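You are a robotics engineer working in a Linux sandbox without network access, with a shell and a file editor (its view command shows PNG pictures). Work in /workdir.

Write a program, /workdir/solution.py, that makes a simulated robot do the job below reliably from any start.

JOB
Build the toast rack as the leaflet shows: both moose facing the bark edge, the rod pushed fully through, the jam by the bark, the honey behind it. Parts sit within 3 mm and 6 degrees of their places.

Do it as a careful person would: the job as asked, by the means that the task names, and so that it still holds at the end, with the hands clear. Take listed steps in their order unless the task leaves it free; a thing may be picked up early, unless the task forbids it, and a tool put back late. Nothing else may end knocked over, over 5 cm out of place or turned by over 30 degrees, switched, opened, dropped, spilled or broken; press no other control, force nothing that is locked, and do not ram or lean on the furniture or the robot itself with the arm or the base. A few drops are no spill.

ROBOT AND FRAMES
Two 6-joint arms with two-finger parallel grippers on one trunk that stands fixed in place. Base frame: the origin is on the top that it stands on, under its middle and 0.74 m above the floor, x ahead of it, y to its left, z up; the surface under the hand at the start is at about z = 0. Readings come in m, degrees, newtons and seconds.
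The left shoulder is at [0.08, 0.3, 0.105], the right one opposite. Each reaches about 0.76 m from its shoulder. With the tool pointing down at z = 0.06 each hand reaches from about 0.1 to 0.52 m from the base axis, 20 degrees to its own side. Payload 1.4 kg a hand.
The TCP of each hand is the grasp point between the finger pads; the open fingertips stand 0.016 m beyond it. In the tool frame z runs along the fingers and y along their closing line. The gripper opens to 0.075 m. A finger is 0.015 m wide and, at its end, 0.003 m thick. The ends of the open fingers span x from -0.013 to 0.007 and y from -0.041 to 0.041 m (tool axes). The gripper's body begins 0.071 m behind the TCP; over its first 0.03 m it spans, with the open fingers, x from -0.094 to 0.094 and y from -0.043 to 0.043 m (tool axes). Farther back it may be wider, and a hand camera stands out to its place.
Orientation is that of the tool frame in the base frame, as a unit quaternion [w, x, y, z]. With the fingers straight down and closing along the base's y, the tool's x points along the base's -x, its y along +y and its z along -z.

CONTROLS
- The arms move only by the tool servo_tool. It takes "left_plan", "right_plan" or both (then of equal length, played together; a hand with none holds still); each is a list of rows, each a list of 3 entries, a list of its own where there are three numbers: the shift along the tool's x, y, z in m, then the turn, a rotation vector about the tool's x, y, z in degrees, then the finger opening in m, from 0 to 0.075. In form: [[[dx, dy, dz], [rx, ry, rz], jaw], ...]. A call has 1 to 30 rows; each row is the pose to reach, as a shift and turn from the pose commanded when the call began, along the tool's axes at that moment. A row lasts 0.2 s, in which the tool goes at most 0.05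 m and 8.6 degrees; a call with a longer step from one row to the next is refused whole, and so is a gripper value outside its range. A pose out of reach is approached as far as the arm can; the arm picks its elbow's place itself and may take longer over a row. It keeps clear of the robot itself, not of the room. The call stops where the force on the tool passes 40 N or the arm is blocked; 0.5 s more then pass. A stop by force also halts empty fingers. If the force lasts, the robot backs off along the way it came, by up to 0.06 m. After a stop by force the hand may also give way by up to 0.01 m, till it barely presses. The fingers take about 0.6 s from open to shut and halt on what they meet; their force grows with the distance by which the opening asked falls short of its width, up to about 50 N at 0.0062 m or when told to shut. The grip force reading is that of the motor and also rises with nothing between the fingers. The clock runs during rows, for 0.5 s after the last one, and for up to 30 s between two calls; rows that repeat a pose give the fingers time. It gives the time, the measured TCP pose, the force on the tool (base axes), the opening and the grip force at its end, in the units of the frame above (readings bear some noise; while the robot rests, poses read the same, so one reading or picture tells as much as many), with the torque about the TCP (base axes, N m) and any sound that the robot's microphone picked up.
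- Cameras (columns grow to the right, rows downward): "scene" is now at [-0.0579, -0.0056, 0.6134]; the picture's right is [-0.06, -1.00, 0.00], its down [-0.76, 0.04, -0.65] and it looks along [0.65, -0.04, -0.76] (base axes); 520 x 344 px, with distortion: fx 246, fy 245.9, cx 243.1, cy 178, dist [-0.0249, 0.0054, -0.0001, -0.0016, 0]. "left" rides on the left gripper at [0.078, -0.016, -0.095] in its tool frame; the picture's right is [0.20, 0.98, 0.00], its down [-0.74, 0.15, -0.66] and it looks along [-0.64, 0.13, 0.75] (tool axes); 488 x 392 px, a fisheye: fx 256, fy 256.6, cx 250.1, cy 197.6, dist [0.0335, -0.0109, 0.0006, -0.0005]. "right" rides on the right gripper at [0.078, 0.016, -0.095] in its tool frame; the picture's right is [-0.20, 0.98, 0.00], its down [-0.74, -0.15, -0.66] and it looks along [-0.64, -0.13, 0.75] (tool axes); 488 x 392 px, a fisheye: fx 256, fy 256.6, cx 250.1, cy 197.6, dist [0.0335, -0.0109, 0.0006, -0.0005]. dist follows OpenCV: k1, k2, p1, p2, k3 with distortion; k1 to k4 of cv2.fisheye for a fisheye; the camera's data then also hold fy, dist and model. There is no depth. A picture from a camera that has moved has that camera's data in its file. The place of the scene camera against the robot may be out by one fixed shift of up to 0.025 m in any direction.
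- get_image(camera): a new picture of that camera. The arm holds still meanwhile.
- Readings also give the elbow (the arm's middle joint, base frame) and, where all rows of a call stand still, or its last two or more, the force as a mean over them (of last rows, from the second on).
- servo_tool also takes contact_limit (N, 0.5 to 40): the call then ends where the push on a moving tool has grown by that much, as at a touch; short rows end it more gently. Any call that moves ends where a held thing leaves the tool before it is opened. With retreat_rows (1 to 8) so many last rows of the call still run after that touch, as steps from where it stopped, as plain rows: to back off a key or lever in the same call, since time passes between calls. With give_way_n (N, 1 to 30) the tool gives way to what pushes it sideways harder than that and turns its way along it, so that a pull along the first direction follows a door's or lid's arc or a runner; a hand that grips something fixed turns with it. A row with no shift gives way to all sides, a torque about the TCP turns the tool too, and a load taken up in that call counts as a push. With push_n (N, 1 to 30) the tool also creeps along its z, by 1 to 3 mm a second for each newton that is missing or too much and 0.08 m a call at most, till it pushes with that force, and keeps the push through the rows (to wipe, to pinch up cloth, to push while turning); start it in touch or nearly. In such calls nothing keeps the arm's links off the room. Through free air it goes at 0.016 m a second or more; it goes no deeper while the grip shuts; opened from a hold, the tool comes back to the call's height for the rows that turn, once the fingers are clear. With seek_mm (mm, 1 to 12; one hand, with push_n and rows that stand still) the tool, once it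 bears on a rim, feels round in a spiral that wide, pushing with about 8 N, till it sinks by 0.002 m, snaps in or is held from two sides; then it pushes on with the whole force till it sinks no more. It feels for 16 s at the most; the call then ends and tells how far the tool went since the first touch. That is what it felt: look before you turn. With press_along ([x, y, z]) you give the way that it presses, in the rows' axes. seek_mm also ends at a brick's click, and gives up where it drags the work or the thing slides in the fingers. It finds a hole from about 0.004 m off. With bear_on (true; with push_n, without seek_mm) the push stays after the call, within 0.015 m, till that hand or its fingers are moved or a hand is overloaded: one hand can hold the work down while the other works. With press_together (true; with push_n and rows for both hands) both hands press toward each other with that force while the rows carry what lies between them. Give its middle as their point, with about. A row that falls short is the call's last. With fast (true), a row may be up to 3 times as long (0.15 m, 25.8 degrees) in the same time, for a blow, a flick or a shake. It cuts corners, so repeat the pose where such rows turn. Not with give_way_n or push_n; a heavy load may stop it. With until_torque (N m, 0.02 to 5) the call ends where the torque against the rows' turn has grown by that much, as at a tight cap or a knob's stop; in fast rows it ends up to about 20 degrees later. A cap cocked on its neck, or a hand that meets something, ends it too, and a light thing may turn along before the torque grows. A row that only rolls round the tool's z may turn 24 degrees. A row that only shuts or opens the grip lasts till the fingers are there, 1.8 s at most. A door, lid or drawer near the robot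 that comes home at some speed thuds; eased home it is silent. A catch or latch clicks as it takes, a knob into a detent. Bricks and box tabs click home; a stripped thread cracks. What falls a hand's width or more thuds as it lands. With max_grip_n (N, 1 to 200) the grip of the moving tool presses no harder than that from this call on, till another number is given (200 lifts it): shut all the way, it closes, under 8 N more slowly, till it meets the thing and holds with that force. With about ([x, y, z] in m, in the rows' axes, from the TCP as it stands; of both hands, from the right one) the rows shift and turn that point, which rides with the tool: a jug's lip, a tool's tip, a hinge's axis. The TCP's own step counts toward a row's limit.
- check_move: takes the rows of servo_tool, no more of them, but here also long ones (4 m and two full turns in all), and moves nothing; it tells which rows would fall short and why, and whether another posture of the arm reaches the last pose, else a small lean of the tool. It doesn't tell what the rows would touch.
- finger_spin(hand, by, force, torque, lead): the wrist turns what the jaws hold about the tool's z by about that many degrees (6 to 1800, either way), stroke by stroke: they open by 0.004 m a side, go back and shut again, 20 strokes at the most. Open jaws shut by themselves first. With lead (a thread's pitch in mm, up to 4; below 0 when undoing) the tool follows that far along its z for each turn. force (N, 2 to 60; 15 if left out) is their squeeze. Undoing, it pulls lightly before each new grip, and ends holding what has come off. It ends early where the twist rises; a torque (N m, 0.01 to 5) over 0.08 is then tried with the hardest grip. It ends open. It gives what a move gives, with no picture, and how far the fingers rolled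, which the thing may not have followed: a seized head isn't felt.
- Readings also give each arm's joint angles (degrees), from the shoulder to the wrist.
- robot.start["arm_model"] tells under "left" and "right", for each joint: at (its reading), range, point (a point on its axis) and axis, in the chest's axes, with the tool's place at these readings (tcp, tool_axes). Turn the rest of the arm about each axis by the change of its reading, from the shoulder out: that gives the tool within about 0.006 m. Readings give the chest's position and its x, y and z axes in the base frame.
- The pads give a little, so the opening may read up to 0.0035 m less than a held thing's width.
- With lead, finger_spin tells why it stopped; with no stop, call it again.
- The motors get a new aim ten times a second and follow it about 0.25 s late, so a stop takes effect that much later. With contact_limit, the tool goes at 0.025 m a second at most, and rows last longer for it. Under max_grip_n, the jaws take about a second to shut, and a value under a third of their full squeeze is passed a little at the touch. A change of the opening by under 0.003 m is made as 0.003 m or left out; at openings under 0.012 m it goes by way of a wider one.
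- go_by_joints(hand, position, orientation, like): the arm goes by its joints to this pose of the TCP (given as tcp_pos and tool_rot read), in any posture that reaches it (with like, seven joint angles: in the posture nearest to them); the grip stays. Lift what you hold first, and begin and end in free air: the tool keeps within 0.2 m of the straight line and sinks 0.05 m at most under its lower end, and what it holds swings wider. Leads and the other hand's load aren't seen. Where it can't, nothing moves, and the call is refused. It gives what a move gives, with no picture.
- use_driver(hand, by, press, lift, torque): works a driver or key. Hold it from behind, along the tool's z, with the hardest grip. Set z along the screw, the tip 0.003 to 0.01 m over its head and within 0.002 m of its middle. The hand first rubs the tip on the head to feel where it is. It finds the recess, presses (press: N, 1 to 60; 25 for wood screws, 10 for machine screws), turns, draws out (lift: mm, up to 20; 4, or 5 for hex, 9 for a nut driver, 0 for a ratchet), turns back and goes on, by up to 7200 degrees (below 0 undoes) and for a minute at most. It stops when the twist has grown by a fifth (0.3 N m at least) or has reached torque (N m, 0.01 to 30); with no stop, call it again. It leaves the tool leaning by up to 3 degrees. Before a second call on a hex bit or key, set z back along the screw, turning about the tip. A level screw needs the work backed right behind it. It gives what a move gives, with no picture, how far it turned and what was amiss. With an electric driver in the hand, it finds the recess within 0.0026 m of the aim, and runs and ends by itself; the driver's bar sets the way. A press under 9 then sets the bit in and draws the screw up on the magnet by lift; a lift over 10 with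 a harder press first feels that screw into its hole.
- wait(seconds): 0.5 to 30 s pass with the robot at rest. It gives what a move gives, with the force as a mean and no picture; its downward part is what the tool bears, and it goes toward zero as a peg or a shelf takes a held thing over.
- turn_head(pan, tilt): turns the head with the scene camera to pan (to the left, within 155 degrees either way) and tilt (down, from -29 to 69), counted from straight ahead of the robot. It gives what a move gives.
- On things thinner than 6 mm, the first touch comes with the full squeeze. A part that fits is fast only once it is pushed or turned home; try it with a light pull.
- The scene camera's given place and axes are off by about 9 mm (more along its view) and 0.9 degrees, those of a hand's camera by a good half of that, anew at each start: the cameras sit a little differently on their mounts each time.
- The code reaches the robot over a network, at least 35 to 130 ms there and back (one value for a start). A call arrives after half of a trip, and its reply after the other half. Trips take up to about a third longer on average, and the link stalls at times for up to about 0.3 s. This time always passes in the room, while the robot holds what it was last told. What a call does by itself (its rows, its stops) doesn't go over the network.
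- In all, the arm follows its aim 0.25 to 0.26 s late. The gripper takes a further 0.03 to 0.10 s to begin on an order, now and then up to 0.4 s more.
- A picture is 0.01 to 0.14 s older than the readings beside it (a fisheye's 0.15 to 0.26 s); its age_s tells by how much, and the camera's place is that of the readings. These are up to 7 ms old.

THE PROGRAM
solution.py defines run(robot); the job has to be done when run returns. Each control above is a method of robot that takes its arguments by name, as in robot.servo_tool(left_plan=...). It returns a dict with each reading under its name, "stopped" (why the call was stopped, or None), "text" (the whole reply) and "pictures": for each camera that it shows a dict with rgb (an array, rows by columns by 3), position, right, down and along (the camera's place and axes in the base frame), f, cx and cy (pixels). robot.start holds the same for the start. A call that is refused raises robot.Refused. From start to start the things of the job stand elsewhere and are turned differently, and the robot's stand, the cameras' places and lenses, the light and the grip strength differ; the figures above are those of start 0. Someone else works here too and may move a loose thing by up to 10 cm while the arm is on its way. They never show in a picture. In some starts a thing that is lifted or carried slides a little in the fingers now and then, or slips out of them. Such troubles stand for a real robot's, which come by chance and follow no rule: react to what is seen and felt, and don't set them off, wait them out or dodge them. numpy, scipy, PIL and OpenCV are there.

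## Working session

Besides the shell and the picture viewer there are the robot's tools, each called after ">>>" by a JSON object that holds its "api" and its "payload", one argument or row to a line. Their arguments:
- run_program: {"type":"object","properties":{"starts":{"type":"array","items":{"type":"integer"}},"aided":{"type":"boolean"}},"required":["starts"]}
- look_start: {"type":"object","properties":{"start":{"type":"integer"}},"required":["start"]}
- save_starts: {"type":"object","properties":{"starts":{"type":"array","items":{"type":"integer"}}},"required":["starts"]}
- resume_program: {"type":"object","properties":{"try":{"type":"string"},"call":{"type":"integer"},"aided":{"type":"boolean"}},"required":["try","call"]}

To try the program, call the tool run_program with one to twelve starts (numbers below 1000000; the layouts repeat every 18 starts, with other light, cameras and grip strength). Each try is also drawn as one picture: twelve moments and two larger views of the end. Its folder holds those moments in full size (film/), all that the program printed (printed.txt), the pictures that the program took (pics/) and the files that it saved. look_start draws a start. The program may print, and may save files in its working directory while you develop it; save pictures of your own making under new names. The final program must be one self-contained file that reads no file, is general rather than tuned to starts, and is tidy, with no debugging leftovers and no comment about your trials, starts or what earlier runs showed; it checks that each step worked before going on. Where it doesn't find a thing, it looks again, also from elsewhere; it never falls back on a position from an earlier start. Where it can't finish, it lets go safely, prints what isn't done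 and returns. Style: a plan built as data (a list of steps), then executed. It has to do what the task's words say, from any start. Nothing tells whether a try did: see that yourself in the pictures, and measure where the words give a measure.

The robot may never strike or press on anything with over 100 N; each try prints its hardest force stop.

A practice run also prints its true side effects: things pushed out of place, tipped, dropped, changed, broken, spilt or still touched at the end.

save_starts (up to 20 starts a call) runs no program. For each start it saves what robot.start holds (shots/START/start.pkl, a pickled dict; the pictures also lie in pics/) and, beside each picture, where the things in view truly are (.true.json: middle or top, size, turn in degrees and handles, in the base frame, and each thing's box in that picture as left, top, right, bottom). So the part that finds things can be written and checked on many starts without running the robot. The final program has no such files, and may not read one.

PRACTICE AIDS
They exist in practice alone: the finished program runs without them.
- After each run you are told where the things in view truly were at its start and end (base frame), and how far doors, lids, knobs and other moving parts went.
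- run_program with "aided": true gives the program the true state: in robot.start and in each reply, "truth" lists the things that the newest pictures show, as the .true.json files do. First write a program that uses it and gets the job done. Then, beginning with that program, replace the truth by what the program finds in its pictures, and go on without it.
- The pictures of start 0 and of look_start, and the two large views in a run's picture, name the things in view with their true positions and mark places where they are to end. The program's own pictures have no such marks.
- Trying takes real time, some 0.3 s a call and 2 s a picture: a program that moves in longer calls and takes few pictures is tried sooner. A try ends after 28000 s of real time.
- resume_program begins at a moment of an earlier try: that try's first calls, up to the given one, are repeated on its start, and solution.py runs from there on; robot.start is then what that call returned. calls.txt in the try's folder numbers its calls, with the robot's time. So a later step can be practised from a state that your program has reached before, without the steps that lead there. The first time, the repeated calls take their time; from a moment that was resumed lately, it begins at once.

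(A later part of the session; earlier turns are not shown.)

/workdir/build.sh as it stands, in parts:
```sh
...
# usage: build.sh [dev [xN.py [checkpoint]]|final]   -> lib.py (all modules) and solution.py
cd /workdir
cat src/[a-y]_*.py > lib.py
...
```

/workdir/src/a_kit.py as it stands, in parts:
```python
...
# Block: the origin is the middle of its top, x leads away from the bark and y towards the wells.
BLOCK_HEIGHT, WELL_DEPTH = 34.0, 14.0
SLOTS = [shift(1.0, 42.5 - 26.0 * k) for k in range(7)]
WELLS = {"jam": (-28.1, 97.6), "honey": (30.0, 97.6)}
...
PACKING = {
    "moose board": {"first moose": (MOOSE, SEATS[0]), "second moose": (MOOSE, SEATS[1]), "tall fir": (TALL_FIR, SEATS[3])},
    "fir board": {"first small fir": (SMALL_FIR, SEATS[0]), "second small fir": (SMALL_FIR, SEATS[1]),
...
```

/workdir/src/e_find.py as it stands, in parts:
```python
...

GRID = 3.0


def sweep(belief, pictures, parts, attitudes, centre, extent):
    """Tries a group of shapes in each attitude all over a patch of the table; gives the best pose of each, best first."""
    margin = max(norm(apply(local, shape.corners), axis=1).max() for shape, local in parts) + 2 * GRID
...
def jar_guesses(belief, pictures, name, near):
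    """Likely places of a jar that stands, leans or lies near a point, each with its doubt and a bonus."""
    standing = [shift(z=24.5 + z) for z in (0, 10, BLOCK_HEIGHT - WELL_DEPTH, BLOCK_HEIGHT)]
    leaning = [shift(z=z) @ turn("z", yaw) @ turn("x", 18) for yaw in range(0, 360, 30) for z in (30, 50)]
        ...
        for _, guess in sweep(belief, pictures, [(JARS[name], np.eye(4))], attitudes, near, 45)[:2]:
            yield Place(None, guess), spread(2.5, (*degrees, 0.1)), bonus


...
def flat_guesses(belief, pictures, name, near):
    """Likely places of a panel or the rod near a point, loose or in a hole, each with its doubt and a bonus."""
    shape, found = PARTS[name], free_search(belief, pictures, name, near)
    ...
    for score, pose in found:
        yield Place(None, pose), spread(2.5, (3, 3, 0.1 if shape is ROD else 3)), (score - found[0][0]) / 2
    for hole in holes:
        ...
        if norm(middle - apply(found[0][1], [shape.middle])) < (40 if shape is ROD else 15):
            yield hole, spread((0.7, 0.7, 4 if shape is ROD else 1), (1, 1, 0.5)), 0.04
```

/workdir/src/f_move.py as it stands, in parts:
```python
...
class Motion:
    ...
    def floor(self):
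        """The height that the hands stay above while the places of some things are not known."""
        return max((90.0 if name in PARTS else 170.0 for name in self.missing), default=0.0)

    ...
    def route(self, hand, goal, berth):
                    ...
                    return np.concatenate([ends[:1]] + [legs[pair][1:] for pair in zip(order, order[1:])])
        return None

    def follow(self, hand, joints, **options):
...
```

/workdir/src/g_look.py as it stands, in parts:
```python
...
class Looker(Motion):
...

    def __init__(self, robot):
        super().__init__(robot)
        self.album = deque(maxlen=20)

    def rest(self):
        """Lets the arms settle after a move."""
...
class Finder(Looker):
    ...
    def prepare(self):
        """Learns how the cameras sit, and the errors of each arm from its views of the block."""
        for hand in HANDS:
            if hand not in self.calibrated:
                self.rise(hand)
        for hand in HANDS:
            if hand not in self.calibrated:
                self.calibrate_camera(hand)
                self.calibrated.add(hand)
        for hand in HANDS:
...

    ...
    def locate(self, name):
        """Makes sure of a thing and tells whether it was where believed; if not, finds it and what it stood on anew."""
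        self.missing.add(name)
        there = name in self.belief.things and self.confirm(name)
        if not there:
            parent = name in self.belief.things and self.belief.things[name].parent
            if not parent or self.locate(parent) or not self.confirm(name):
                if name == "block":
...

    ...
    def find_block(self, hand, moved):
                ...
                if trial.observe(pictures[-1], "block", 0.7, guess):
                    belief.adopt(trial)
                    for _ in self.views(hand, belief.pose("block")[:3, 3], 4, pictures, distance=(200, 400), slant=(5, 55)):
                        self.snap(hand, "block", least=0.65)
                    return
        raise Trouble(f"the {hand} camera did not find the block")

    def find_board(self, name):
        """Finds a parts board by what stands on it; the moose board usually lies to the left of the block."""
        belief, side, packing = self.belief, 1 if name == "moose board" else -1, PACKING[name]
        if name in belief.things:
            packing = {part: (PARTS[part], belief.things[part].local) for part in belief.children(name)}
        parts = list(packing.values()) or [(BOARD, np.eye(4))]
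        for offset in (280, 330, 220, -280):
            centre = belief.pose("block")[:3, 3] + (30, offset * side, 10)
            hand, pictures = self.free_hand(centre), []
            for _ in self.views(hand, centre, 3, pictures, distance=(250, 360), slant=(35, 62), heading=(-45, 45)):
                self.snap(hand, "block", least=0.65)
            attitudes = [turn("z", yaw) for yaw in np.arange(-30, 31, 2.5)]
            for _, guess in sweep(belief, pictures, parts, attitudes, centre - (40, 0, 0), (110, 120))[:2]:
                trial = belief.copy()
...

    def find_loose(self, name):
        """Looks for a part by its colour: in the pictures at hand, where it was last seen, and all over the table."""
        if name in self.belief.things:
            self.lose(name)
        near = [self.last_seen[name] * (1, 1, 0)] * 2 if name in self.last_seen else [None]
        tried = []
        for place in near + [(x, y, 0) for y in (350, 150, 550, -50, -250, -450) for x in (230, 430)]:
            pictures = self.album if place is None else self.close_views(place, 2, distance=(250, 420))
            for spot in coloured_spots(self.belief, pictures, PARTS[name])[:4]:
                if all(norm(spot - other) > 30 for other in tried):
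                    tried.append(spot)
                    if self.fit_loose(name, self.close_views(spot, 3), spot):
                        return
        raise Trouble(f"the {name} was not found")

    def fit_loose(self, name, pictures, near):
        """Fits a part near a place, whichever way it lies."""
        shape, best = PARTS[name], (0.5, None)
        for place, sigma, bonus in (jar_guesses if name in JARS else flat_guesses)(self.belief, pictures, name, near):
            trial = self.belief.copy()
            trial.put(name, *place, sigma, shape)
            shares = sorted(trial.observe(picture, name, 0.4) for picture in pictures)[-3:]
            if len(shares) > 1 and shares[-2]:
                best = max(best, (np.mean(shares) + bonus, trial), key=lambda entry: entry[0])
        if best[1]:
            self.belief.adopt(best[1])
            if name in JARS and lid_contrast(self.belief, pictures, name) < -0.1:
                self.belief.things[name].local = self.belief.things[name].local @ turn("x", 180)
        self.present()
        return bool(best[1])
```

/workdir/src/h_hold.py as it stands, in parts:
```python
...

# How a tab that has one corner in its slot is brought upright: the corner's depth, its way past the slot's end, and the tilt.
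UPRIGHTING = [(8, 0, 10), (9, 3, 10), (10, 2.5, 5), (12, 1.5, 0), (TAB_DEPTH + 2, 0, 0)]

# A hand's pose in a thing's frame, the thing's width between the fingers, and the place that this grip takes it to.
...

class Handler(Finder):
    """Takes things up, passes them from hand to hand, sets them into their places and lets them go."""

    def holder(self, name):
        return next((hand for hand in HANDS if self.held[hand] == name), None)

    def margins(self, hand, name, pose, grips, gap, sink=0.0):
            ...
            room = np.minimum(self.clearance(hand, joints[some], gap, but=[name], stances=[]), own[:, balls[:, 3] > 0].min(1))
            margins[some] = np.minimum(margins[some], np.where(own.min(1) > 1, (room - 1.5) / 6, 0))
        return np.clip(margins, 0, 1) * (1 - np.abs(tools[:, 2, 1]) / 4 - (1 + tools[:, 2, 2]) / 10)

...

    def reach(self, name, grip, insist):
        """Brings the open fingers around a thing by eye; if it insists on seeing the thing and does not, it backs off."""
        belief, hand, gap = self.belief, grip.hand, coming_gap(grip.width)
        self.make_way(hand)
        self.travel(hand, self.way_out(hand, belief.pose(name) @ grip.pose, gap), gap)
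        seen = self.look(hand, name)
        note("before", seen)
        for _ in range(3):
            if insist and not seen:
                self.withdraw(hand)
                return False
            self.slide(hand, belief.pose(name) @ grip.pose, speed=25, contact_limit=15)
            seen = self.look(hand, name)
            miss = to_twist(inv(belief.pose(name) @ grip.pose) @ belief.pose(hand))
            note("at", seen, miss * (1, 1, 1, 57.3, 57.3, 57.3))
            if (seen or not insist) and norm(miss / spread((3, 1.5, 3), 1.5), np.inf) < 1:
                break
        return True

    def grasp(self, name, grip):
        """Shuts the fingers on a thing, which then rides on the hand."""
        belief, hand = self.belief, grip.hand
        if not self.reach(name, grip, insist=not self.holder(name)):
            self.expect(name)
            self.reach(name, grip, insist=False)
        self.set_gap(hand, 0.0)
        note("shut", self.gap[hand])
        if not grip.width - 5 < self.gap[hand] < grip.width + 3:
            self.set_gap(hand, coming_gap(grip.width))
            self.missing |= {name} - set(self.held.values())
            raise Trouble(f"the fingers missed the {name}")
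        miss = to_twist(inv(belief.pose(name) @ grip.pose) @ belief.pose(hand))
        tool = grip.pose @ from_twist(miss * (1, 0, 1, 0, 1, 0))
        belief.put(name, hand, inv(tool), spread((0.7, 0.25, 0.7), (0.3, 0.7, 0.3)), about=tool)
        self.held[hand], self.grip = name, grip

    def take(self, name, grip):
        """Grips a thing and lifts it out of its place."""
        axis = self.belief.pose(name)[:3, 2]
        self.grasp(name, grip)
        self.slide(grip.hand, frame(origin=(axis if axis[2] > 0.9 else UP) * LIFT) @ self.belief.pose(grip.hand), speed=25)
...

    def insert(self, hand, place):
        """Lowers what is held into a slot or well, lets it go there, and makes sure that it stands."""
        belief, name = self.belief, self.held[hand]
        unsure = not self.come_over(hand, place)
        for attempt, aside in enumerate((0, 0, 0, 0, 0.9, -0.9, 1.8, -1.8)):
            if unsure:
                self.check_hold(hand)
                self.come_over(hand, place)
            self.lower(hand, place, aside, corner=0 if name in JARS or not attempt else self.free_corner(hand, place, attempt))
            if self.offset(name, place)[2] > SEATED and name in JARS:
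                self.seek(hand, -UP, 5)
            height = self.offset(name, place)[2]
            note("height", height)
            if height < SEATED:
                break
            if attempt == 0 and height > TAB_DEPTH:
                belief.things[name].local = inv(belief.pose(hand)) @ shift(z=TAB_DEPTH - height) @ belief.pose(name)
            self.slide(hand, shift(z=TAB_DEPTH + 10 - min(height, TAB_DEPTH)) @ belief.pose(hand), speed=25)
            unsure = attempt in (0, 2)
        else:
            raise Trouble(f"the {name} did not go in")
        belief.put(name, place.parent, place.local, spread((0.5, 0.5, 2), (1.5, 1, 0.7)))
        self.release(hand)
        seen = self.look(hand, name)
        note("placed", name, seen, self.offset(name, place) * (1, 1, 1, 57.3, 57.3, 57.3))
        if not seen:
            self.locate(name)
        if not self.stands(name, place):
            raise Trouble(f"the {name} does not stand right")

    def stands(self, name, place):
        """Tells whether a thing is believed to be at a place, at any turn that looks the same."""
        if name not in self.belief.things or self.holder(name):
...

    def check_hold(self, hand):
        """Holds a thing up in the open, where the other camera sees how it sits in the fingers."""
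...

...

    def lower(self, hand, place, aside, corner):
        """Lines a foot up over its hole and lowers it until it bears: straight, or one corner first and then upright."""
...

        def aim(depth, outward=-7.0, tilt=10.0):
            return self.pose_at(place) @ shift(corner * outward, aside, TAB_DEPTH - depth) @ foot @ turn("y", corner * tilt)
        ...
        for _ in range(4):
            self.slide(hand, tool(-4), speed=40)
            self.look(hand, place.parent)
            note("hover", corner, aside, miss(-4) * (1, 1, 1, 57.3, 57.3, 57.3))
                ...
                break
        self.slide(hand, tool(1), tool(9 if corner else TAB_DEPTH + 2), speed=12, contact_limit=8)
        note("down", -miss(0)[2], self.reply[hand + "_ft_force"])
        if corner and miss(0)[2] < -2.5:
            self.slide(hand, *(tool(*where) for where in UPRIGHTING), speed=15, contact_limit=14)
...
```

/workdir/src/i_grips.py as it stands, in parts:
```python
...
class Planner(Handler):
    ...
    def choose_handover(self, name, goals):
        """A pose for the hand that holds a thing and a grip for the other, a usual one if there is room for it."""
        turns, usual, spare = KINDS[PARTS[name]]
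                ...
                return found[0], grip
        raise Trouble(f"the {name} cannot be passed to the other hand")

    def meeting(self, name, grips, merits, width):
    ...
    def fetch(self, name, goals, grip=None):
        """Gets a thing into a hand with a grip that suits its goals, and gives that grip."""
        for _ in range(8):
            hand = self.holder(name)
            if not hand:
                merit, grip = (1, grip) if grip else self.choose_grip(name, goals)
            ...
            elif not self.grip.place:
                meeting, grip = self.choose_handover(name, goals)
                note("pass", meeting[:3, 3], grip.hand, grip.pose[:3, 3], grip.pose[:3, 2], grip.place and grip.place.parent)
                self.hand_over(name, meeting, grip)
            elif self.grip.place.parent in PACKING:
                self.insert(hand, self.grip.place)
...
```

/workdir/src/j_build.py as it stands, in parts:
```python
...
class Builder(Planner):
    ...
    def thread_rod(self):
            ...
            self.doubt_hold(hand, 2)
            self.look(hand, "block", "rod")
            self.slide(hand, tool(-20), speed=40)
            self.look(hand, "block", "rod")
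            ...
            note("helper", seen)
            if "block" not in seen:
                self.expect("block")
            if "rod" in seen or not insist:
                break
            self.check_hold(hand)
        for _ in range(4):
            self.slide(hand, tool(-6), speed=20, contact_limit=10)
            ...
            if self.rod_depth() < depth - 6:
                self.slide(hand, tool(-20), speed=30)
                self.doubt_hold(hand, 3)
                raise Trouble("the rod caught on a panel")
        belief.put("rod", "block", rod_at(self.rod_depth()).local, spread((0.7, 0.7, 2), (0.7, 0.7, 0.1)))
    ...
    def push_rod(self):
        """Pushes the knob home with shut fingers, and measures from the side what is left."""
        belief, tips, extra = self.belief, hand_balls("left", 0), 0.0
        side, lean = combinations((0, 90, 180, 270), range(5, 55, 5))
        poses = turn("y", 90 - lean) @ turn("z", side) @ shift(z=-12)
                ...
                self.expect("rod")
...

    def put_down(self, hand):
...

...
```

```bash
cd /workdir; cp /tmp/e0.py ./e0.py; cat > /tmp/e4.py <<'E'
import sys; sys.path.insert(0,'/workdir')
from e0 import *
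# ---- guesses
sub('e_find.py','GRID = 3.0\n','''GRID = 3.0

# Where a part may be, the doubt about that in the axes of a pose in its frame, and a bonus for a likely place.
Guess = namedtuple("Guess", "place sigma bonus about", defaults=(0.0, np.eye(4)))
''')
sub('e_find.py','''near a point, each with its doubt and a bonus."""
    standing''','''near a point."""
    standing''')
sub('e_find.py','yield Place(None, guess), spread(2.5, (*degrees, 0.1)), bonus','yield Guess(Place(None, guess), spread(2.5, (*degrees, 0.1)), bonus)')
sub('e_find.py','loose or in a hole, each with its doubt and a bonus."""','loose or in a hole."""')
sub('e_find.py','yield Place(None, pose), spread(2.5, (3, 3, 0.1 if shape is ROD else 3)), (score - found[0][0]) / 2','yield Guess(Place(None, pose), spread(2.5, (3, 3, 0.1 if shape is ROD else 3)), (score - found[0][0]) / 2)')
sub('e_find.py','''yield hole, spread((0.7, 0.7, 4 if shape is ROD else 1), (1, 1, 0.5)), 0.04''','''yield Guess(hole, spread((0.7, 0.7, 4 if shape is ROD else 1), (1, 1, 0.5)), 0.04)


def held_guesses(belief, pictures, name):
    """Likely places of a part in a hand: as it was, or slid and swung between the fingers."""
    shape, hand, local = PARTS[name], belief.things[name].parent, belief.things[name].local
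    yield Guess(Place(hand, local), spread((4, 0.4, 4), (0.4, 6, 0.4)), 0.05, inv(local))
    others = turn("y", np.arange(-90, 91, 20)) @ local
    if name not in JARS:
        x, z, angle = np.random.default_rng(0).uniform((-90, -90, -150), (90, 90, 150), (40000, 3)).T
        others = shift(z=8) @ turn("y", angle) @ shift(x, 0, z - 8) @ local
        others = belief.pose(hand) @ others[shape.distance(apply(inv(others), [(0, 0, 8)])[:, 0]) < 6]
        found = climb(pose_score(belief, pictures, name), others, shape, spread((4, 0, 4), (0, 7, 0)), frame(local[:3, :3].T, shape.middle))
        others = [inv(belief.pose(hand)) @ pose for _, pose in found]
    for other in others:
        yield Guess(Place(hand, other), spread((4, 0.4, 4), (0.4, 6, 0.4)), 0.0, inv(other))
''')
# ---- finder
between('g_look.py','    def find_loose(',None,'''    def find_loose(self, name):
        """Looks for a part by its colour: in the pictures at hand, where it was last seen, and all around the block."""
        if name in self.belief.things:
            self.lose(name)
        middle, tried = self.belief.pose("block")[1, 3], []
        near = [self.last_seen[name] * (1, 1, 0)] * 3 if name in self.last_seen else [None]
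        for place in near + [(x, middle + y, 0) for y in (280, 100, 420, -100, -280) for x in (230, 430)]:
            pictures = self.album if place is None else self.close_views(place, 2, distance=(250, 420))
            spots = [spot for spot in coloured_spots(self.belief, pictures, PARTS[name]) if -430 < spot[1] - middle < 560]
            spots.sort(key=lambda spot: (sum(norm(spot - other) < 30 for other in tried), place is not None and norm(spot - place) > 150))
            for spot in spots[:3]:
                tried.append(spot)
                if self.fit_loose(name, self.close_views(spot, 3, distance=(200, 380)), spot):
                    return
        raise Trouble(f"the {name} was not found")

    def fit_loose(self, name, pictures, near):
        """Fits a part near a place, whichever way it lies."""
        found = self.fit_best(name, pictures, (jar_guesses if name in JARS else flat_guesses)(self.belief, pictures, name, near))
        if found and name in JARS and lid_contrast(self.belief, pictures, name) < -0.1:
            self.belief.things[name].local = self.belief.things[name].local @ turn("x", 180)
        self.present()
        return found

    def fit_best(self, name, pictures, guesses):
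        """Takes the guess that fits the pictures best, if one fits two of them well."""
        best = 0, None
        for place, sigma, bonus, about in guesses:
            trial = self.belief.copy()
            trial.put(name, *place, sigma, PARTS[name], about)
            shares = sorted(trial.observe(picture, name, 0.4) for picture in pictures)
            if len(shares) > 1 and shares[-2] > 0.52 and shares[-1] > 0.6:
                best = max(best, (np.mean(shares[-3:]) + bonus, trial), key=lambda entry: entry[0])
        if best[1]:
            self.belief.adopt(best[1])
        self.present()
        return bool(best[1])
''')
sub('g_look.py','''        self.missing.add(name)
        there =''','''        self.missing.add(name)
        for hand in HANDS:
            if self.held[hand] and not self.parked[hand]:
                self.stand_by(hand)
        there =''')
sub('g_look.py','''                    belief.adopt(trial)
                    for _ in self.views(hand, belief.pose("block")[:3, 3], 4, pictures, distance=(200, 400), slant=(5, 55)):
                        self.snap(hand, "block", least=0.65)
                    return
        raise Trouble(f"the {hand} camera did not find the block")
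''','''                    belief.adopt(trial)
                    for _ in self.views(hand, belief.pose("block")[:3, 3], 4, pictures, distance=(200, 400), slant=(5, 55)):
                        self.snap(hand)
                    self.settle_block(pictures[-4:], (0, PITCH, -PITCH) if anew else (0,))
                    return
        raise Trouble(f"the {hand} camera did not find the block")

    def settle_block(self, pictures, steps):
        """Fits the block and what stands in it at several steps along its row of slots, which look alike, and keeps the best."""
        trials = []
        for step in steps:
            trial = self.belief.copy()
            trial.things["block"].local = trial.things["block"].local @ shift(y=step)
            trial.loosen("block", spread((0.5, 1, 0), (0, 0, 0.3)))
            names = ["block", *trial.children("block")]
            trials.append((sum(trial.observe(picture, name, 0.65) for picture in pictures for name in names), trial))
        self.belief.adopt(max(trials, key=lambda entry: entry[0])[1])
        self.present()
''')
sub('a_kit.py','''BLOCK_HEIGHT, WELL_DEPTH = 34.0, 14.0
SLOTS = [shift(1.0, 42.5 - 26.0 * k)''','''BLOCK_HEIGHT, WELL_DEPTH, PITCH = 34.0, 14.0, 26.0
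SLOTS = [shift(1.0, 42.5 - PITCH * k)''')
sub('f_move.py','''        return max((90.0 if name in PARTS else 170.0 for name in self.missing), default=0.0)''','''        heights = [170 if name not in PARTS else PARTS[name].corners[:, 2].max() + 50 if PARTS[name] in LINE_UP else 90 for name in self.missing]
        return max(heights, default=0.0)''')
# ---- handler
sub('h_hold.py','''# How a tab that has one corner in its slot is brought upright: the corner's depth, its way past the slot's end, and the tilt.
UPRIGHTING = [(8, 0, 10), (9, 3, 10), (10, 2.5, 5), (12, 1.5, 0), (TAB_DEPTH + 2, 0, 0)]
''','''# The tries at a slot or well: whether a tab leads with one corner, and how far across its slot it is moved.
TRIES = [(False, 0), (False, 0), (True, 0), (True, 0), (True, 0.9), (True, -0.9), (False, 0), (True, 1.8), (True, -1.8)]

# How a tab that has one corner in its slot is brought upright: the corner's depth, its way past the slot's end, and the tilt.
UPRIGHTING = [(4.5, 3, 10), (8.5, 3, 10), (10, 2.5, 5), (12, 1.5, 0), (TAB_DEPTH + 2, 0, 0)]
''')
sub('h_hold.py','''    def holder(self, name):''','''    def __init__(self, robot):
        super().__init__(robot)
        self.grip, self.misgrips = None, deque(maxlen=6)

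    def holder(self, name):''')
sub('h_hold.py','''            margins[some] = np.minimum(margins[some], np.where(own.min(1) > 1, (room - 1.5) / 6, 0))
        return np.clip''','''            free = (own.min(1) > 1) & (self.belief.distance(apply(tools[some], between_pads(gap)), [name]).min(1) > 0)
            margins[some] = np.minimum(margins[some], np.where(free, (room - 1.5) / 6, 0))
        for tool in self.misgrips:
            margins *= 1 - 0.97 * np.exp(-norm(to_twist(inv(tool) @ tools) / spread(15, 25), axis=1) ** 4)
        return np.clip''')
sub('h_hold.py','''class Handler(Finder):''','''def between_pads(gap):
    """Points that the shutting fingers pass."""
    return np.array([(x, y, z) for x, z in ((2, 13), (-6, 9), (4, 0), (-16, 0), (-8, -15), (-30, -15)) for y in np.arange(-gap / 2, gap / 2, 4)])


class Handler(Finder):''')
between('h_hold.py','    def reach(','        miss = to_twist(inv(belief.pose(name) @ grip.pose) @ belief.pose(hand))\n        tool =','''    def reach(self, name, grip, insist):
        """Brings the open fingers around a thing by eye; if it insists on seeing the thing and does not, it backs off."""
        belief, hand, gap = self.belief, grip.hand, coming_gap(grip.width)
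        self.make_way(hand)
        self.travel(hand, self.way_out(hand, belief.pose(name) @ grip.pose, gap), gap)
        seen = self.look(hand, name)
        note("before", seen)
        for _ in range(3):
            if insist and not seen:
                self.withdraw(hand)
                return False
            self.slide(hand, belief.pose(name) @ grip.pose, speed=25, contact_limit=15)
            seen = self.look(hand, name)
            miss = to_twist(inv(belief.pose(name) @ grip.pose) @ belief.pose(hand))
            note("at", seen, miss * (1, 1, 1, 57.3, 57.3, 57.3))
            if (seen or not insist) and norm(miss / spread((3, 1.5, 3), 1.5), np.inf) < 1:
                break
        if norm(miss[:3]) > 9:
            self.misgrip(name, grip, "the fingers did not get to")
        return True

    def misgrip(self, name, grip, words):
        """Gives up a grip, so that the next try takes another."""
        self.misgrips.append(self.belief.pose(name) @ grip.pose)
        self.set_gap(grip.hand, coming_gap(grip.width))
        self.missing |= {name} - set(self.held.values())
        raise Trouble(f"{words} the {name}")

    def grasp(self, name, grip):
        """Shuts the fingers on a thing, which then rides on the hand."""
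        belief, hand = self.belief, grip.hand
        if not self.reach(name, grip, insist=not self.holder(name)):
            self.expect(name)
            self.reach(name, grip, insist=False)
        self.set_gap(hand, 0.0)
        note("shut", self.gap[hand])
        if not grip.width - 5 < self.gap[hand] < grip.width + 3:
            self.misgrip(name, grip, "the fingers missed")
        self.misgrips.clear()
''')
between('h_hold.py','    def insert(','    def stands(','''    def insert(self, hand, place):
        """Lowers what is held into a slot or well, lets it go there, and makes sure that it stands."""
        belief, name = self.belief, self.held[hand]
        unsure = not self.come_over(hand, place)
        for attempt, (tilted, aside) in enumerate(TRIES):
            if unsure:
                self.check_hold(hand, place)
                self.come_over(hand, place)
            self.lower(hand, place, aside, corner=self.free_corner(hand, place, attempt) if tilted and name not in JARS else 0)
            if name in JARS and SEATED < self.offset(name, place)[2] < WELL_DEPTH + 3:
                self.seek(hand, -UP, 5)
            height = self.offset(name, place)[2]
            note("height", height)
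            if height < SEATED:
                break
            self.slide(hand, shift(z=TAB_DEPTH + 10 - min(height, TAB_DEPTH)) @ belief.pose(hand), speed=25)
            unsure = attempt % 2 == 0 or height < TAB_DEPTH - 1
        else:
            self.grip = self.grip._replace(place=None)
            self.missing.add(place.parent)
            raise Trouble(f"the {name} did not go in")
        belief.put(name, place.parent, place.local, spread((0.5, 0.5, 2), (1.5, 1, 0.7)))
        self.release(hand)
        seen = self.look(hand, name)
        note("placed", name, seen, self.offset(name, place) * (1, 1, 1, 57.3, 57.3, 57.3))
        if attempt or not seen or not self.stands(name, place):
            belief.put(name, place.parent, place.local, spread((0.5, 0.5, 2), (1.5, 1, 0.7)))
            self.locate(name)
        if not self.stands(name, place):
            raise Trouble(f"the {name} does not stand right")

''')
between('h_hold.py','    def check_hold(','    def lower(','''    def hold_up(self, hand):
        """Raises what a hand holds above all that stands near."""
        self.withdraw(hand)
        pose = self.belief.pose(hand)
        steps = self.rng.uniform((-70, -70, 190 - pose[2, 3], -40), (70, 70, 250 - pose[2, 3], 40), (300, 4))
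        steps = steps[np.argsort(norm(steps * (1, 1, 0, 2), axis=1))]
        self.travel_to_first(hand, shift(*steps[:, :3].T) @ pose @ turn("y", steps[:, 3]))

    def travel_to_first(self, hand, tools):
        """Goes to the first of many poses that has room."""
        joints = self.arms[hand].joints(tools)
        roomy = (k for k in np.flatnonzero(self.leeway(hand, joints) > 7) if self.clearance(hand, joints[[k]])[0] > 20)
        for k in islice(roomy, 5):
            with suppress(NoWay):
                return self.travel(hand, tools[k])

    def check_hold(self, hand, place):
        """Holds a thing up, where the other camera sees how it sits in the fingers, and gives the grip up if it no longer suits a place."""
        belief, name, other, pictures = self.belief, self.held[hand], other_hand(hand), []
        self.hold_up(hand)
        self.look(hand)
        across = belief.pose(hand)[:3, 1]
        x, y, _ = across * np.sign(across @ (belief.middle(name) - self.arms[other].base))
        heading = np.degrees(np.arctan2(y, x))
        for count in (2, 3):
            for _ in self.views(other, belief.middle(name), count, pictures, distance=(170, 320), slant=(45, 90), heading=(heading - 50, heading + 50)):
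                self.look(other)
            found = self.fit_best(name, pictures, held_guesses(belief, pictures, name))
            note("second opinion", found, to_twist(self.grip.pose @ belief.things[name].local) * (1, 1, 1, 57.3, 57.3, 57.3))
            if found:
                break
        self.make_way(hand)
        grip = inv(belief.things[name].local)[None]
        if found and self.margins(hand, name, self.pose_at(place), grip, self.gap[hand] + 3)[0] <= 0:
            self.grip = self.grip._replace(place=None)
            raise Trouble(f"the {name} has slid in the fingers")

    def put_down(self, hand):
        """Lowers what a hand holds onto a free patch of the table and opens the fingers."""
        belief, name = self.belief, self.held[hand]
        lowest = lambda: apply(belief.pose(name), PARTS[name].corners)[:, 2].min()
        self.travel_to_first(hand, shift(*self.rng.uniform(-200, 200, (2, 300)), 25 - lowest()) @ belief.pose(hand))
        self.slide(hand, shift(z=-lowest() - 2) @ belief.pose(hand), speed=25, contact_limit=8)
        belief.put(name, None, belief.pose(name), spread(3, 3))
        self.missing.add(name)
        self.release(hand)

    def free_corner(self, hand, place, attempt):
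        """Which corner of a tab to lead with: each in turn, as far as there is room to tilt."""
        name = self.held[hand]
        grip = inv(self.belief.things[name].local)[None]
        room = lambda corner: self.margins(hand, name, self.pose_at(place) @ shift(z=10) @ turn("y", 10 * corner), grip, self.gap[hand] + 4)[0]
        return max((1, -1) if attempt % 2 else (-1, 1), key=lambda corner: min(room(corner), 0.3))

''')
sub('h_hold.py','outward=-7.0','outward=-4.5')
sub('h_hold.py','''            self.slide(hand, tool(-4), speed=40)
''','''            self.slide(hand, tool(-4), speed=40, contact_limit=20)
''')
sub('h_hold.py','''        self.slide(hand, tool(1), tool(9 if corner else TAB_DEPTH + 2), speed=12, contact_limit=8)
''','''        if norm(miss(-4) / tolerance, np.inf) > 5:
            return
        self.slide(hand, tool(1), tool(4.5 if corner else TAB_DEPTH + 2), speed=12, contact_limit=8)
''')
sub('h_hold.py','if corner and miss(0)[2] < -2.5:','if corner and miss(0)[2] < -2:')
# ---- planner
sub('i_grips.py','''        """A pose for the hand that holds a thing and a grip for the other, a usual one if there is room for it."""''','''        """A pose for the hand that holds a thing and a grip for the other, a usual one if there is room for it; or None."""''')
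sub('i_grips.py','''        raise Trouble(f"the {name} cannot be passed to the other hand")
''','''        return None
''')
sub('i_grips.py','''        for _ in range(8):
            hand = self.holder(name)
''','''        for hand in HANDS:
            if self.held[hand] not in (None, name):
                self.put_down(hand)
                self.find_parts()
        for _ in range(8):
            hand = self.holder(name)
''')
sub('i_grips.py','''                meeting, grip = self.choose_handover(name, goals)
                note("pass", meeting[:3, 3], grip.hand, grip.pose[:3, 3], grip.pose[:3, 2], grip.place and grip.place.parent)
                self.hand_over(name, meeting, grip)
''','''                handover = self.choose_handover(name, goals)
                note("pass", handover and (handover[0][:3, 3], handover[1].pose[:3, 3], handover[1].pose[:3, 2], handover[1].place and handover[1].place.parent))
                if handover:
                    self.hand_over(name, *handover)
                else:
                    self.put_down(hand)
                    self.find_parts()
''')
# ---- builder
between('j_build.py','    def put_down(','    def give_up(','')
sub('j_build.py','''            self.look(hand, "block", "rod")
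            target, yaw''','''            own = self.look(hand, "block", "rod")
            target, yaw''')
sub('j_build.py','''            if "block" not in seen:
                self.expect("block")
            if "rod" in seen or not insist:
                break
            self.check_hold(hand)
''','''            if "block" not in seen + own:
                self.missing.add("block")
                raise Trouble("the block did not show")
            if "rod" in seen or not insist:
                break
            self.check_hold(hand, Place("block", rod_at(-15).local @ roll))
''')
sub('j_build.py','''                self.slide(hand, tool(-20), speed=30)
                self.doubt_hold(hand, 3)
''','''                self.missing.update(self.standing_in(len(SLOTS) - 1 - int(np.clip(round(self.rod_depth() / PITCH), 0, 4))))
                self.slide(hand, tool(-20), speed=30)
                self.doubt_hold(hand, 3)
''')
sub('j_build.py','''hand_balls("left", 0), 0.0
''','''hand_balls("left", 0), 6.0
''')
sub('j_build.py','''            extra += np.clip(ROD_LENGTH - self.rod_depth() - 0.6, 0, 7)
''','''            belief.things["rod"].local = belief.things["rod"].local @ shift(z=min(ROD_LENGTH - self.rod_depth(), 0))
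            extra += np.clip(ROD_LENGTH - self.rod_depth() - 0.6, 0, 2.5)
''')
E
python /tmp/e4.py && ./build.sh && cat > t21.py <<'E'
from lo import *
D=load('021_start48'); b=belief_of(pickle.load(open('runs/021_start48/cp_trouble_436.pkl','rb'))); name='second moose'; ims=[]
P={e[0]:e for e in survey_pics(D)}
for group in ((446,449),(452,457),(480,483),(516,519),(581,584)):
    pics=[Picture(D['log'][n][2]['pictures'][h],h,q,g) for n,h,q,g in (P[n] for n in group)]; b.camera(pics[0])
    for place,sigma,bonus,about in held_guesses(b,pics,name):
        t=b.copy(); t.put(name,*place,sigma,MOOSE,about); sh=[round(float(t.observe(p,name,.3)),2) for p in pics]
        print(group,sh,to_twist(inv(b.things[name].local)@t.things[name].local)*[1,1,1,57.3,57.3,57.3],inv(t.things[name].local)[:3,3])
E
python t21.py
```

```text
(446, 449) [0.0, 0.0] [-0.  0.  0.  0. -0. -0.] [-18.1  -0.1  59.9]
(446, 449) [0.96, 0.95] [-64.2  -0.    9.4   0.3  13.4   0.2] [33.1  0.2 59.8]
(452, 457) [0.0, 0.0] [-0.  0.  0.  0. -0. -0.] [-18.1  -0.1  59.9]
(452, 457) [0.68, 0.9] [-62.7  -2.1   9.2  -0.2  13.4  -0.1] [31.6  1.9 59.6]
(480, 483) [0.0, 0.0] [-0.  0.  0.  0. -0. -0.] [-18.1  -0.1  59.9]
(480, 483) [0.95, 0.96] [-63.1  -0.1   9.3   0.2  13.4   0.4] [32.1  0.  59.6]
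(516, 519) [0.0, 0.0] [-0.  0.  0.  0. -0. -0.] [-18.1  -0.1  59.9]
(516, 519) [0.93, 0.96] [-62.6  -0.    9.5   0.3  13.2   0.2] [31.8  0.1 59.2]
(581, 584) [0.0, 0.0] [-0.  0.  0.  0. -0. -0.] [-18.1  -0.1  59.9]
(581, 584) [0.88, 0.86] [-62.5  -0.1   9.8   0.3  13.4   0.4] [31.5  0.1 59. ]
```

```bash
cd /workdir; export OMP_NUM_THREADS=1 OPENBLAS_NUM_THREADS=1; (python t8.py 0 1 2 3 4 5 6 7 8 > /tmp/a.txt 2>&1 &  python t8.py 9 10 11 12 13 14 15 16 17 > /tmp/b.txt 2>&1; wait); cat /tmp/a.txt /tmp/b.txt | cut -c1-150
```

```text
Traceback (most recent call last):
  File "/workdir/t8.py", line 24, in <module>
    step.action(j,*step.arguments)
    ~~~~~~~~~~~^^^^^^^^^^^^^^^^^^^
  File "/workdir/lib.py", line 2060, in push_rod
    merits = self.rate("rod", [self.pose_at(rod_at(depth)) for depth in (self.rod_depth(), ROD_LENGTH + 8)], pushes, 0.0) * pushes.likes
             ~~~~~~~~~^^^^^^^^^^^^^^^^^^^^^^^^^^^^^^^^^^^^^^^^^^^^^^^^^^^^^^^^^^^^^^^^^^^^^^^^^^^^^^^^^^^^^^^^^^^^^^^^^^^
  File "/workdir/lib.py", line 1847, in rate
    margins = [np.min([self.margins(hand, name, pose, around, gap, grips.sink) for pose in poses], 0) for hand in HANDS]
                       ~~~~~~~~~~~~^^^^^^^^^^^^^^^^^^^^^^^^^^^^^^^^^^^^^^^^^^^
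  File "/workdir/lib.py", line 1544, in margins
    free = (own.min(1) > 1) & (self.belief.distance(apply(tools[some], between_pads(gap)), [name]).min(1) > 0)
                                                    ~~~~~^^^^^^^^^^^^^^^^^^^^^^^^^^^^^^^^
  File "/workdir/lib.py", line 68, in apply
    return np.asarray(points, float) @ np.swapaxes(pose[..., :3, :3], -1, -2) + pose[..., None, :3, 3]
           ~~~~~~~~~~~~~~~~~~~~~~~~~~^~~~~~~~~~~~~~~~~~~~~~~~~~~~~~~~~~~~~~~~
ValueError: matmul: Input operand 1 has a mismatch in its core dimension 0, with gufunc signature (n?,k),(k,m?)->(n?,m?) (size 3 is different from 0)
Traceback (most recent call last):
  File "/workdir/t8.py", line 24, in <module>
    step.action(j,*step.arguments)
    ~~~~~~~~~~~^^^^^^^^^^^^^^^^^^^
  File "/workdir/lib.py", line 2060, in push_rod
    merits = self.rate("rod", [self.pose_at(rod_at(depth)) for depth in (self.rod_depth(), ROD_LENGTH + 8)], pushes, 0.0) * pushes.likes
             ~~~~~~~~~^^^^^^^^^^^^^^^^^^^^^^^^^^^^^^^^^^^^^^^^^^^^^^^^^^^^^^^^^^^^^^^^^^^^^^^^^^^^^^^^^^^^^^^^^^^^^^^^^^^
  File "/workdir/lib.py", line 1847, in rate
    margins = [np.min([self.margins(hand, name, pose, around, gap, grips.sink) for pose in poses], 0) for hand in HANDS]
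                       ~~~~~~~~~~~~^^^^^^^^^^^^^^^^^^^^^^^^^^^^^^^^^^^^^^^^^^^
  File "/workdir/lib.py", line 1544, in margins
    free = (own.min(1) > 1) & (self.belief.distance(apply(tools[some], between_pads(gap)), [name]).min(1) > 0)
                                                    ~~~~~^^^^^^^^^^^^^^^^^^^^^^^^^^^^^^^^
  File "/workdir/lib.py", line 68, in apply
    return np.asarray(points, float) @ np.swapaxes(pose[..., :3, :3], -1, -2) + pose[..., None, :3, 3]
           ~~~~~~~~~~~~~~~~~~~~~~~~~~^~~~~~~~~~~~~~~~~~~~~~~~~~~~~~~~~~~~~~~~
ValueError: matmul: Input operand 1 has a mismatch in its core dimension 0, with gufunc signature (n?,k),(k,m?)->(n?,m?) (size 3 is different from 0)
```

```bash
cd /workdir; sed -i 's|for y in np.arange(-gap / 2, gap / 2, 4)\])|for y in np.arange(-gap / 2, gap / 2 + 1, 4)])|' src/h_hold.py; ./build.sh; export OMP_NUM_THREADS=1 OPENBLAS_NUM_THREADS=1; (python t8.py 0 1 2 3 4 5 6 7 8 > /tmp/a.txt 2>&1 &  python t8.py 9 10 11 12 13 14 15 16 17 > /tmp/b.txt 2>&1; wait); cat /tmp/a.txt /tmp/b.txt | cut -c1-150 | tail -24
```

```text
0 cpu 14 rows 1175 l1.00 r1.00 r1.00 r1.00 r1.00 l1.00 l1.00 r0.95 l0.80 l0.80
1 cpu 13 rows 1299 l1.00 l1.00 r1.00 r1.00 l1.00 l1.00 l1.00* r0.80 r0.56 l0.80 l0.80
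2 cpu 12 rows 1295 l1.00 l1.00 l1.00 r1.00 l1.00 l1.00 l1.00* r0.77 r0.74 l0.80 l0.79
3 cpu 15 rows 1230 l1.00 l1.00 r1.00 r1.00 r1.00 l1.00* l0.78 l1.00 r0.74 l0.80 l0.80
4 cpu 13 rows 1277 l1.00 l1.00 r1.00 l1.00 l1.00 l1.00 l1.00* l0.80 r0.74 l0.80 l0.80
5 cpu 13 rows 1265 l1.00 l1.00 l1.00 r1.00 l1.00 l1.00 l1.00* r0.77 r0.74 l0.72 l0.80
6 cpu 14 rows 1223 l1.00 l1.00 r1.00 r1.00 r1.00 l1.00* l0.78 l1.00 r0.74 l0.80 l0.80
7 cpu 14 rows 1253 l1.00 l1.00 r1.00 r1.00 r1.00 l1.00 l1.00* r0.80 r0.74 l0.80 l0.80
8 cpu 15 rows 1059 l1.00 r1.00 r1.00 r1.00 r1.00 r1.00 l1.00 r0.91 l0.80
9 cpu 12 rows 1234 l1.00 l1.00 l1.00 l1.00 l1.00 l1.00 l1.00* r0.75 r0.74 l0.80 l0.80
10 cpu 17 rows 1185 l1.00 r1.00 r1.00 r1.00 r1.00 r1.00 l1.00 r0.95 l0.80 l0.80
11 cpu 12 rows 1284 l1.00 l1.00 r1.00 r1.00 r1.00 l1.00 l1.00* r0.80 r0.74 l0.80 l0.80
12 cpu 12 rows 1310 l1.00 r1.00 r1.00 r1.00 r1.00 l1.00* l0.78 l1.00 r0.74 l0.80 l0.80
13 cpu 19 rows 1299 l1.00 r1.00 r1.00 r1.00 r1.00 r1.00 l1.00* r0.58 r0.91 l0.80 l0.80
14 cpu 14 rows 1195 l1.00 r1.00 r1.00 r1.00 r1.00 r1.00 l1.00 r0.95 l0.80 l0.80
15 cpu 15 rows 1255 l1.00 l1.00 r1.00 r1.00 r1.00 l1.00* l0.78 l1.00 r0.74 l0.80 l0.80
16 cpu 14 rows 1200 l1.00 r1.00 r1.00 r1.00 r1.00 r1.00 l1.00 r0.95 l0.80 l0.35
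17 cpu 12 rows 1208 l1.00 r1.00 r1.00 r1.00 r1.00 r1.00 l1.00 r0.91 l0.80 l0.67
```

```bash
cd /workdir; export OMP_NUM_THREADS=1 OPENBLAS_NUM_THREADS=1; mkdir -p /tmp/old; cp /tmp/lib_021.py /tmp/old/lib.py; cp fake.py show.py /tmp/old/; sed "s/j.fence=j.belief.pose('leaflet')\[:2,3\]+(60,0)/j.fence=j.belief.pose('leaflet')[0,3]+60/" t8.py > /tmp/old/t8.py; python /tmp/old/t8.py 3 12 | cut -c1-150; cat > /tmp/t.py <<'E'
import sys; sys.path.insert(0,'/workdir')
from t8 import *
for n in (3,12):
    j=make(n)
    for step in PLAN[:7]: step.action(j,*step.arguments)
    u=KINDS[TALL_FIR].usual; name='tall fir'
    t=j.rate(name,[j.belief.pose(name)],u,32)[0].max(0); w=j.rate(name,[j.pose_at(Place('block',SLOTS[3]))],u,13)[0].max(0)
    k=np.argsort(-t*w)[:4]; print(n,t.max(),w.max(),(t*w)[k]*100,t[k]*100,w[k]*100,u.poses[k,:3,3].tolist(),u.poses[k,0,2])
    for kk in k[:2]:
      for T in KINDS[TALL_FIR].turns:
        for P in (j.belief.pose(name),j.pose_at(Place('block',SLOTS[3]))):
            tool=P@T@u.poses[kk]; print('  ',j.arms['left'].joints(tool),j.arms['left'].joints(shift(z=22)@tool))
E
python /tmp/t.py
```

```text
3 cpu 13 rows 1264 l1.00 r1.00 l1.00 r1.00 r1.00 l1.00* l0.78 l1.00 r0.74 l0.80 l0.80
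12 cpu 13 rows 1332 l1.00 r1.00 r1.00 r1.00 r1.00 l1.00* l0.78 l1.00 r0.74 l0.80 l0.80
3 0.9984807753012208 0.9965925826289068 [25.8 25.1 24.8 23.3] [47.  25.2 50.3 23.5] [54.8 99.7 49.3 99.4] [[0.0, 0.0, 70.0], [0.0, 0.0, 82.0], [0.0, 0.0, 70.0], [0.0, 0.0, 82.0]] [0.4 0.3 0.1 0.3]
   [  -9.7   23.2   82.4   78.9   65.4 -100.7] [  -9.7   23.3   77.4   83.9   65.4 -100.7]
   [ 44.    7.  102.   54.3 108.9  47.2] [ 44.    6.8  97.3  59.3 108.9  47.2]
   [ -0.3  20.6  86.   73.3 115.   89.7] [ -0.3  20.6  81.   78.3 115.   89.7]
   [  36.7   26.6   76.7   95.6   73.3 -140.1] [  36.7   26.9   71.2  100.8   73.3 -140.1]
   [ -5.1  21.3  81.7  78.4  75.1 -95.3] [ -5.1  21.6  76.2  83.5  75.1 -95.3]
   [ 40.2  12.9  91.3  65.3 100.8  45.2] [ 40.2  13.   86.1  70.4 100.8  45.2]
   [ -5.   20.5  82.8  75.4 104.9  84.9] [ -5.   20.8  77.4  80.5 104.9  84.9]
   [  40.    19.1   83.2   88.2   79.3 -134.9] [  40.    19.5   77.7   93.3   79.3 -134.9]
12 0.9965925826289068 0.9939692620785908 [19.3 19.  16.9 16.7] [35.3 33.4 19.3 28.7] [54.8 56.9 87.8 58.4] [[0.0, 0.0, 70.0], [0.0, 0.0, 76.0], [0.0, 0.0, 82.0], [0.0, 0.0, 76.0]] [0.4 0.3 0.3 0.3]
   [ -2.   20.9  85.5  74.4  65.  -92.2] [ -2.   20.9  80.6  79.4  65.  -92.2]
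   [ 49.7  18.2  88.4  55.4 107.6  42.8] [ 49.7  18.1  83.4  60.4 107.6  42.8]
   [  7.5  22.4  83.5  77.6 114.8  98.3] [  7.5  22.4  78.5  82.6 114.8  98.3]
   [  43.8   42.5   51.4  105.8   74.3 -143. ] [  43.8   44.5   42.8  112.4   74.3 -143. ]
   [  2.7  20.4  84.2  74.6  75.  -87.2] [  2.7  20.6  79.   79.7  75.  -87.2]
   [ 46.6  25.2  76.2  67.5 100.1  41.6] [ 46.6  25.6  70.5  72.7 100.1  41.6]
   [  2.9  20.9  83.6  76.3 105.   93. ] [  2.9  21.1  78.4  81.3 105.   93. ]
   [  46.5   32.8   64.7   93.7   79.9 -138.5] [  46.5   33.8   58.    99.3   79.9 -138.5]
```

```bash
cd /workdir; cat > x4.py <<'E'
FORCE_CORNER=1; UNTIL=8
_co=Handler.come_over; _done=set(); _r=np.random.default_rng(1)
def _come(j,hand,place):
    out=_co(j,hand,place); name=j.held[hand]
    if (name,place.parent) not in _done:
        _done.add((name,place.parent)); dx=_r.choice((-3,-2,2,3)); t=j.belief.things[name]; t.local=t.local@shift(dx); note('JIGGLE',dx)
    return out
Handler.come_over=_come
E
./build.sh dev x4.py
```

```text
(no output)
```

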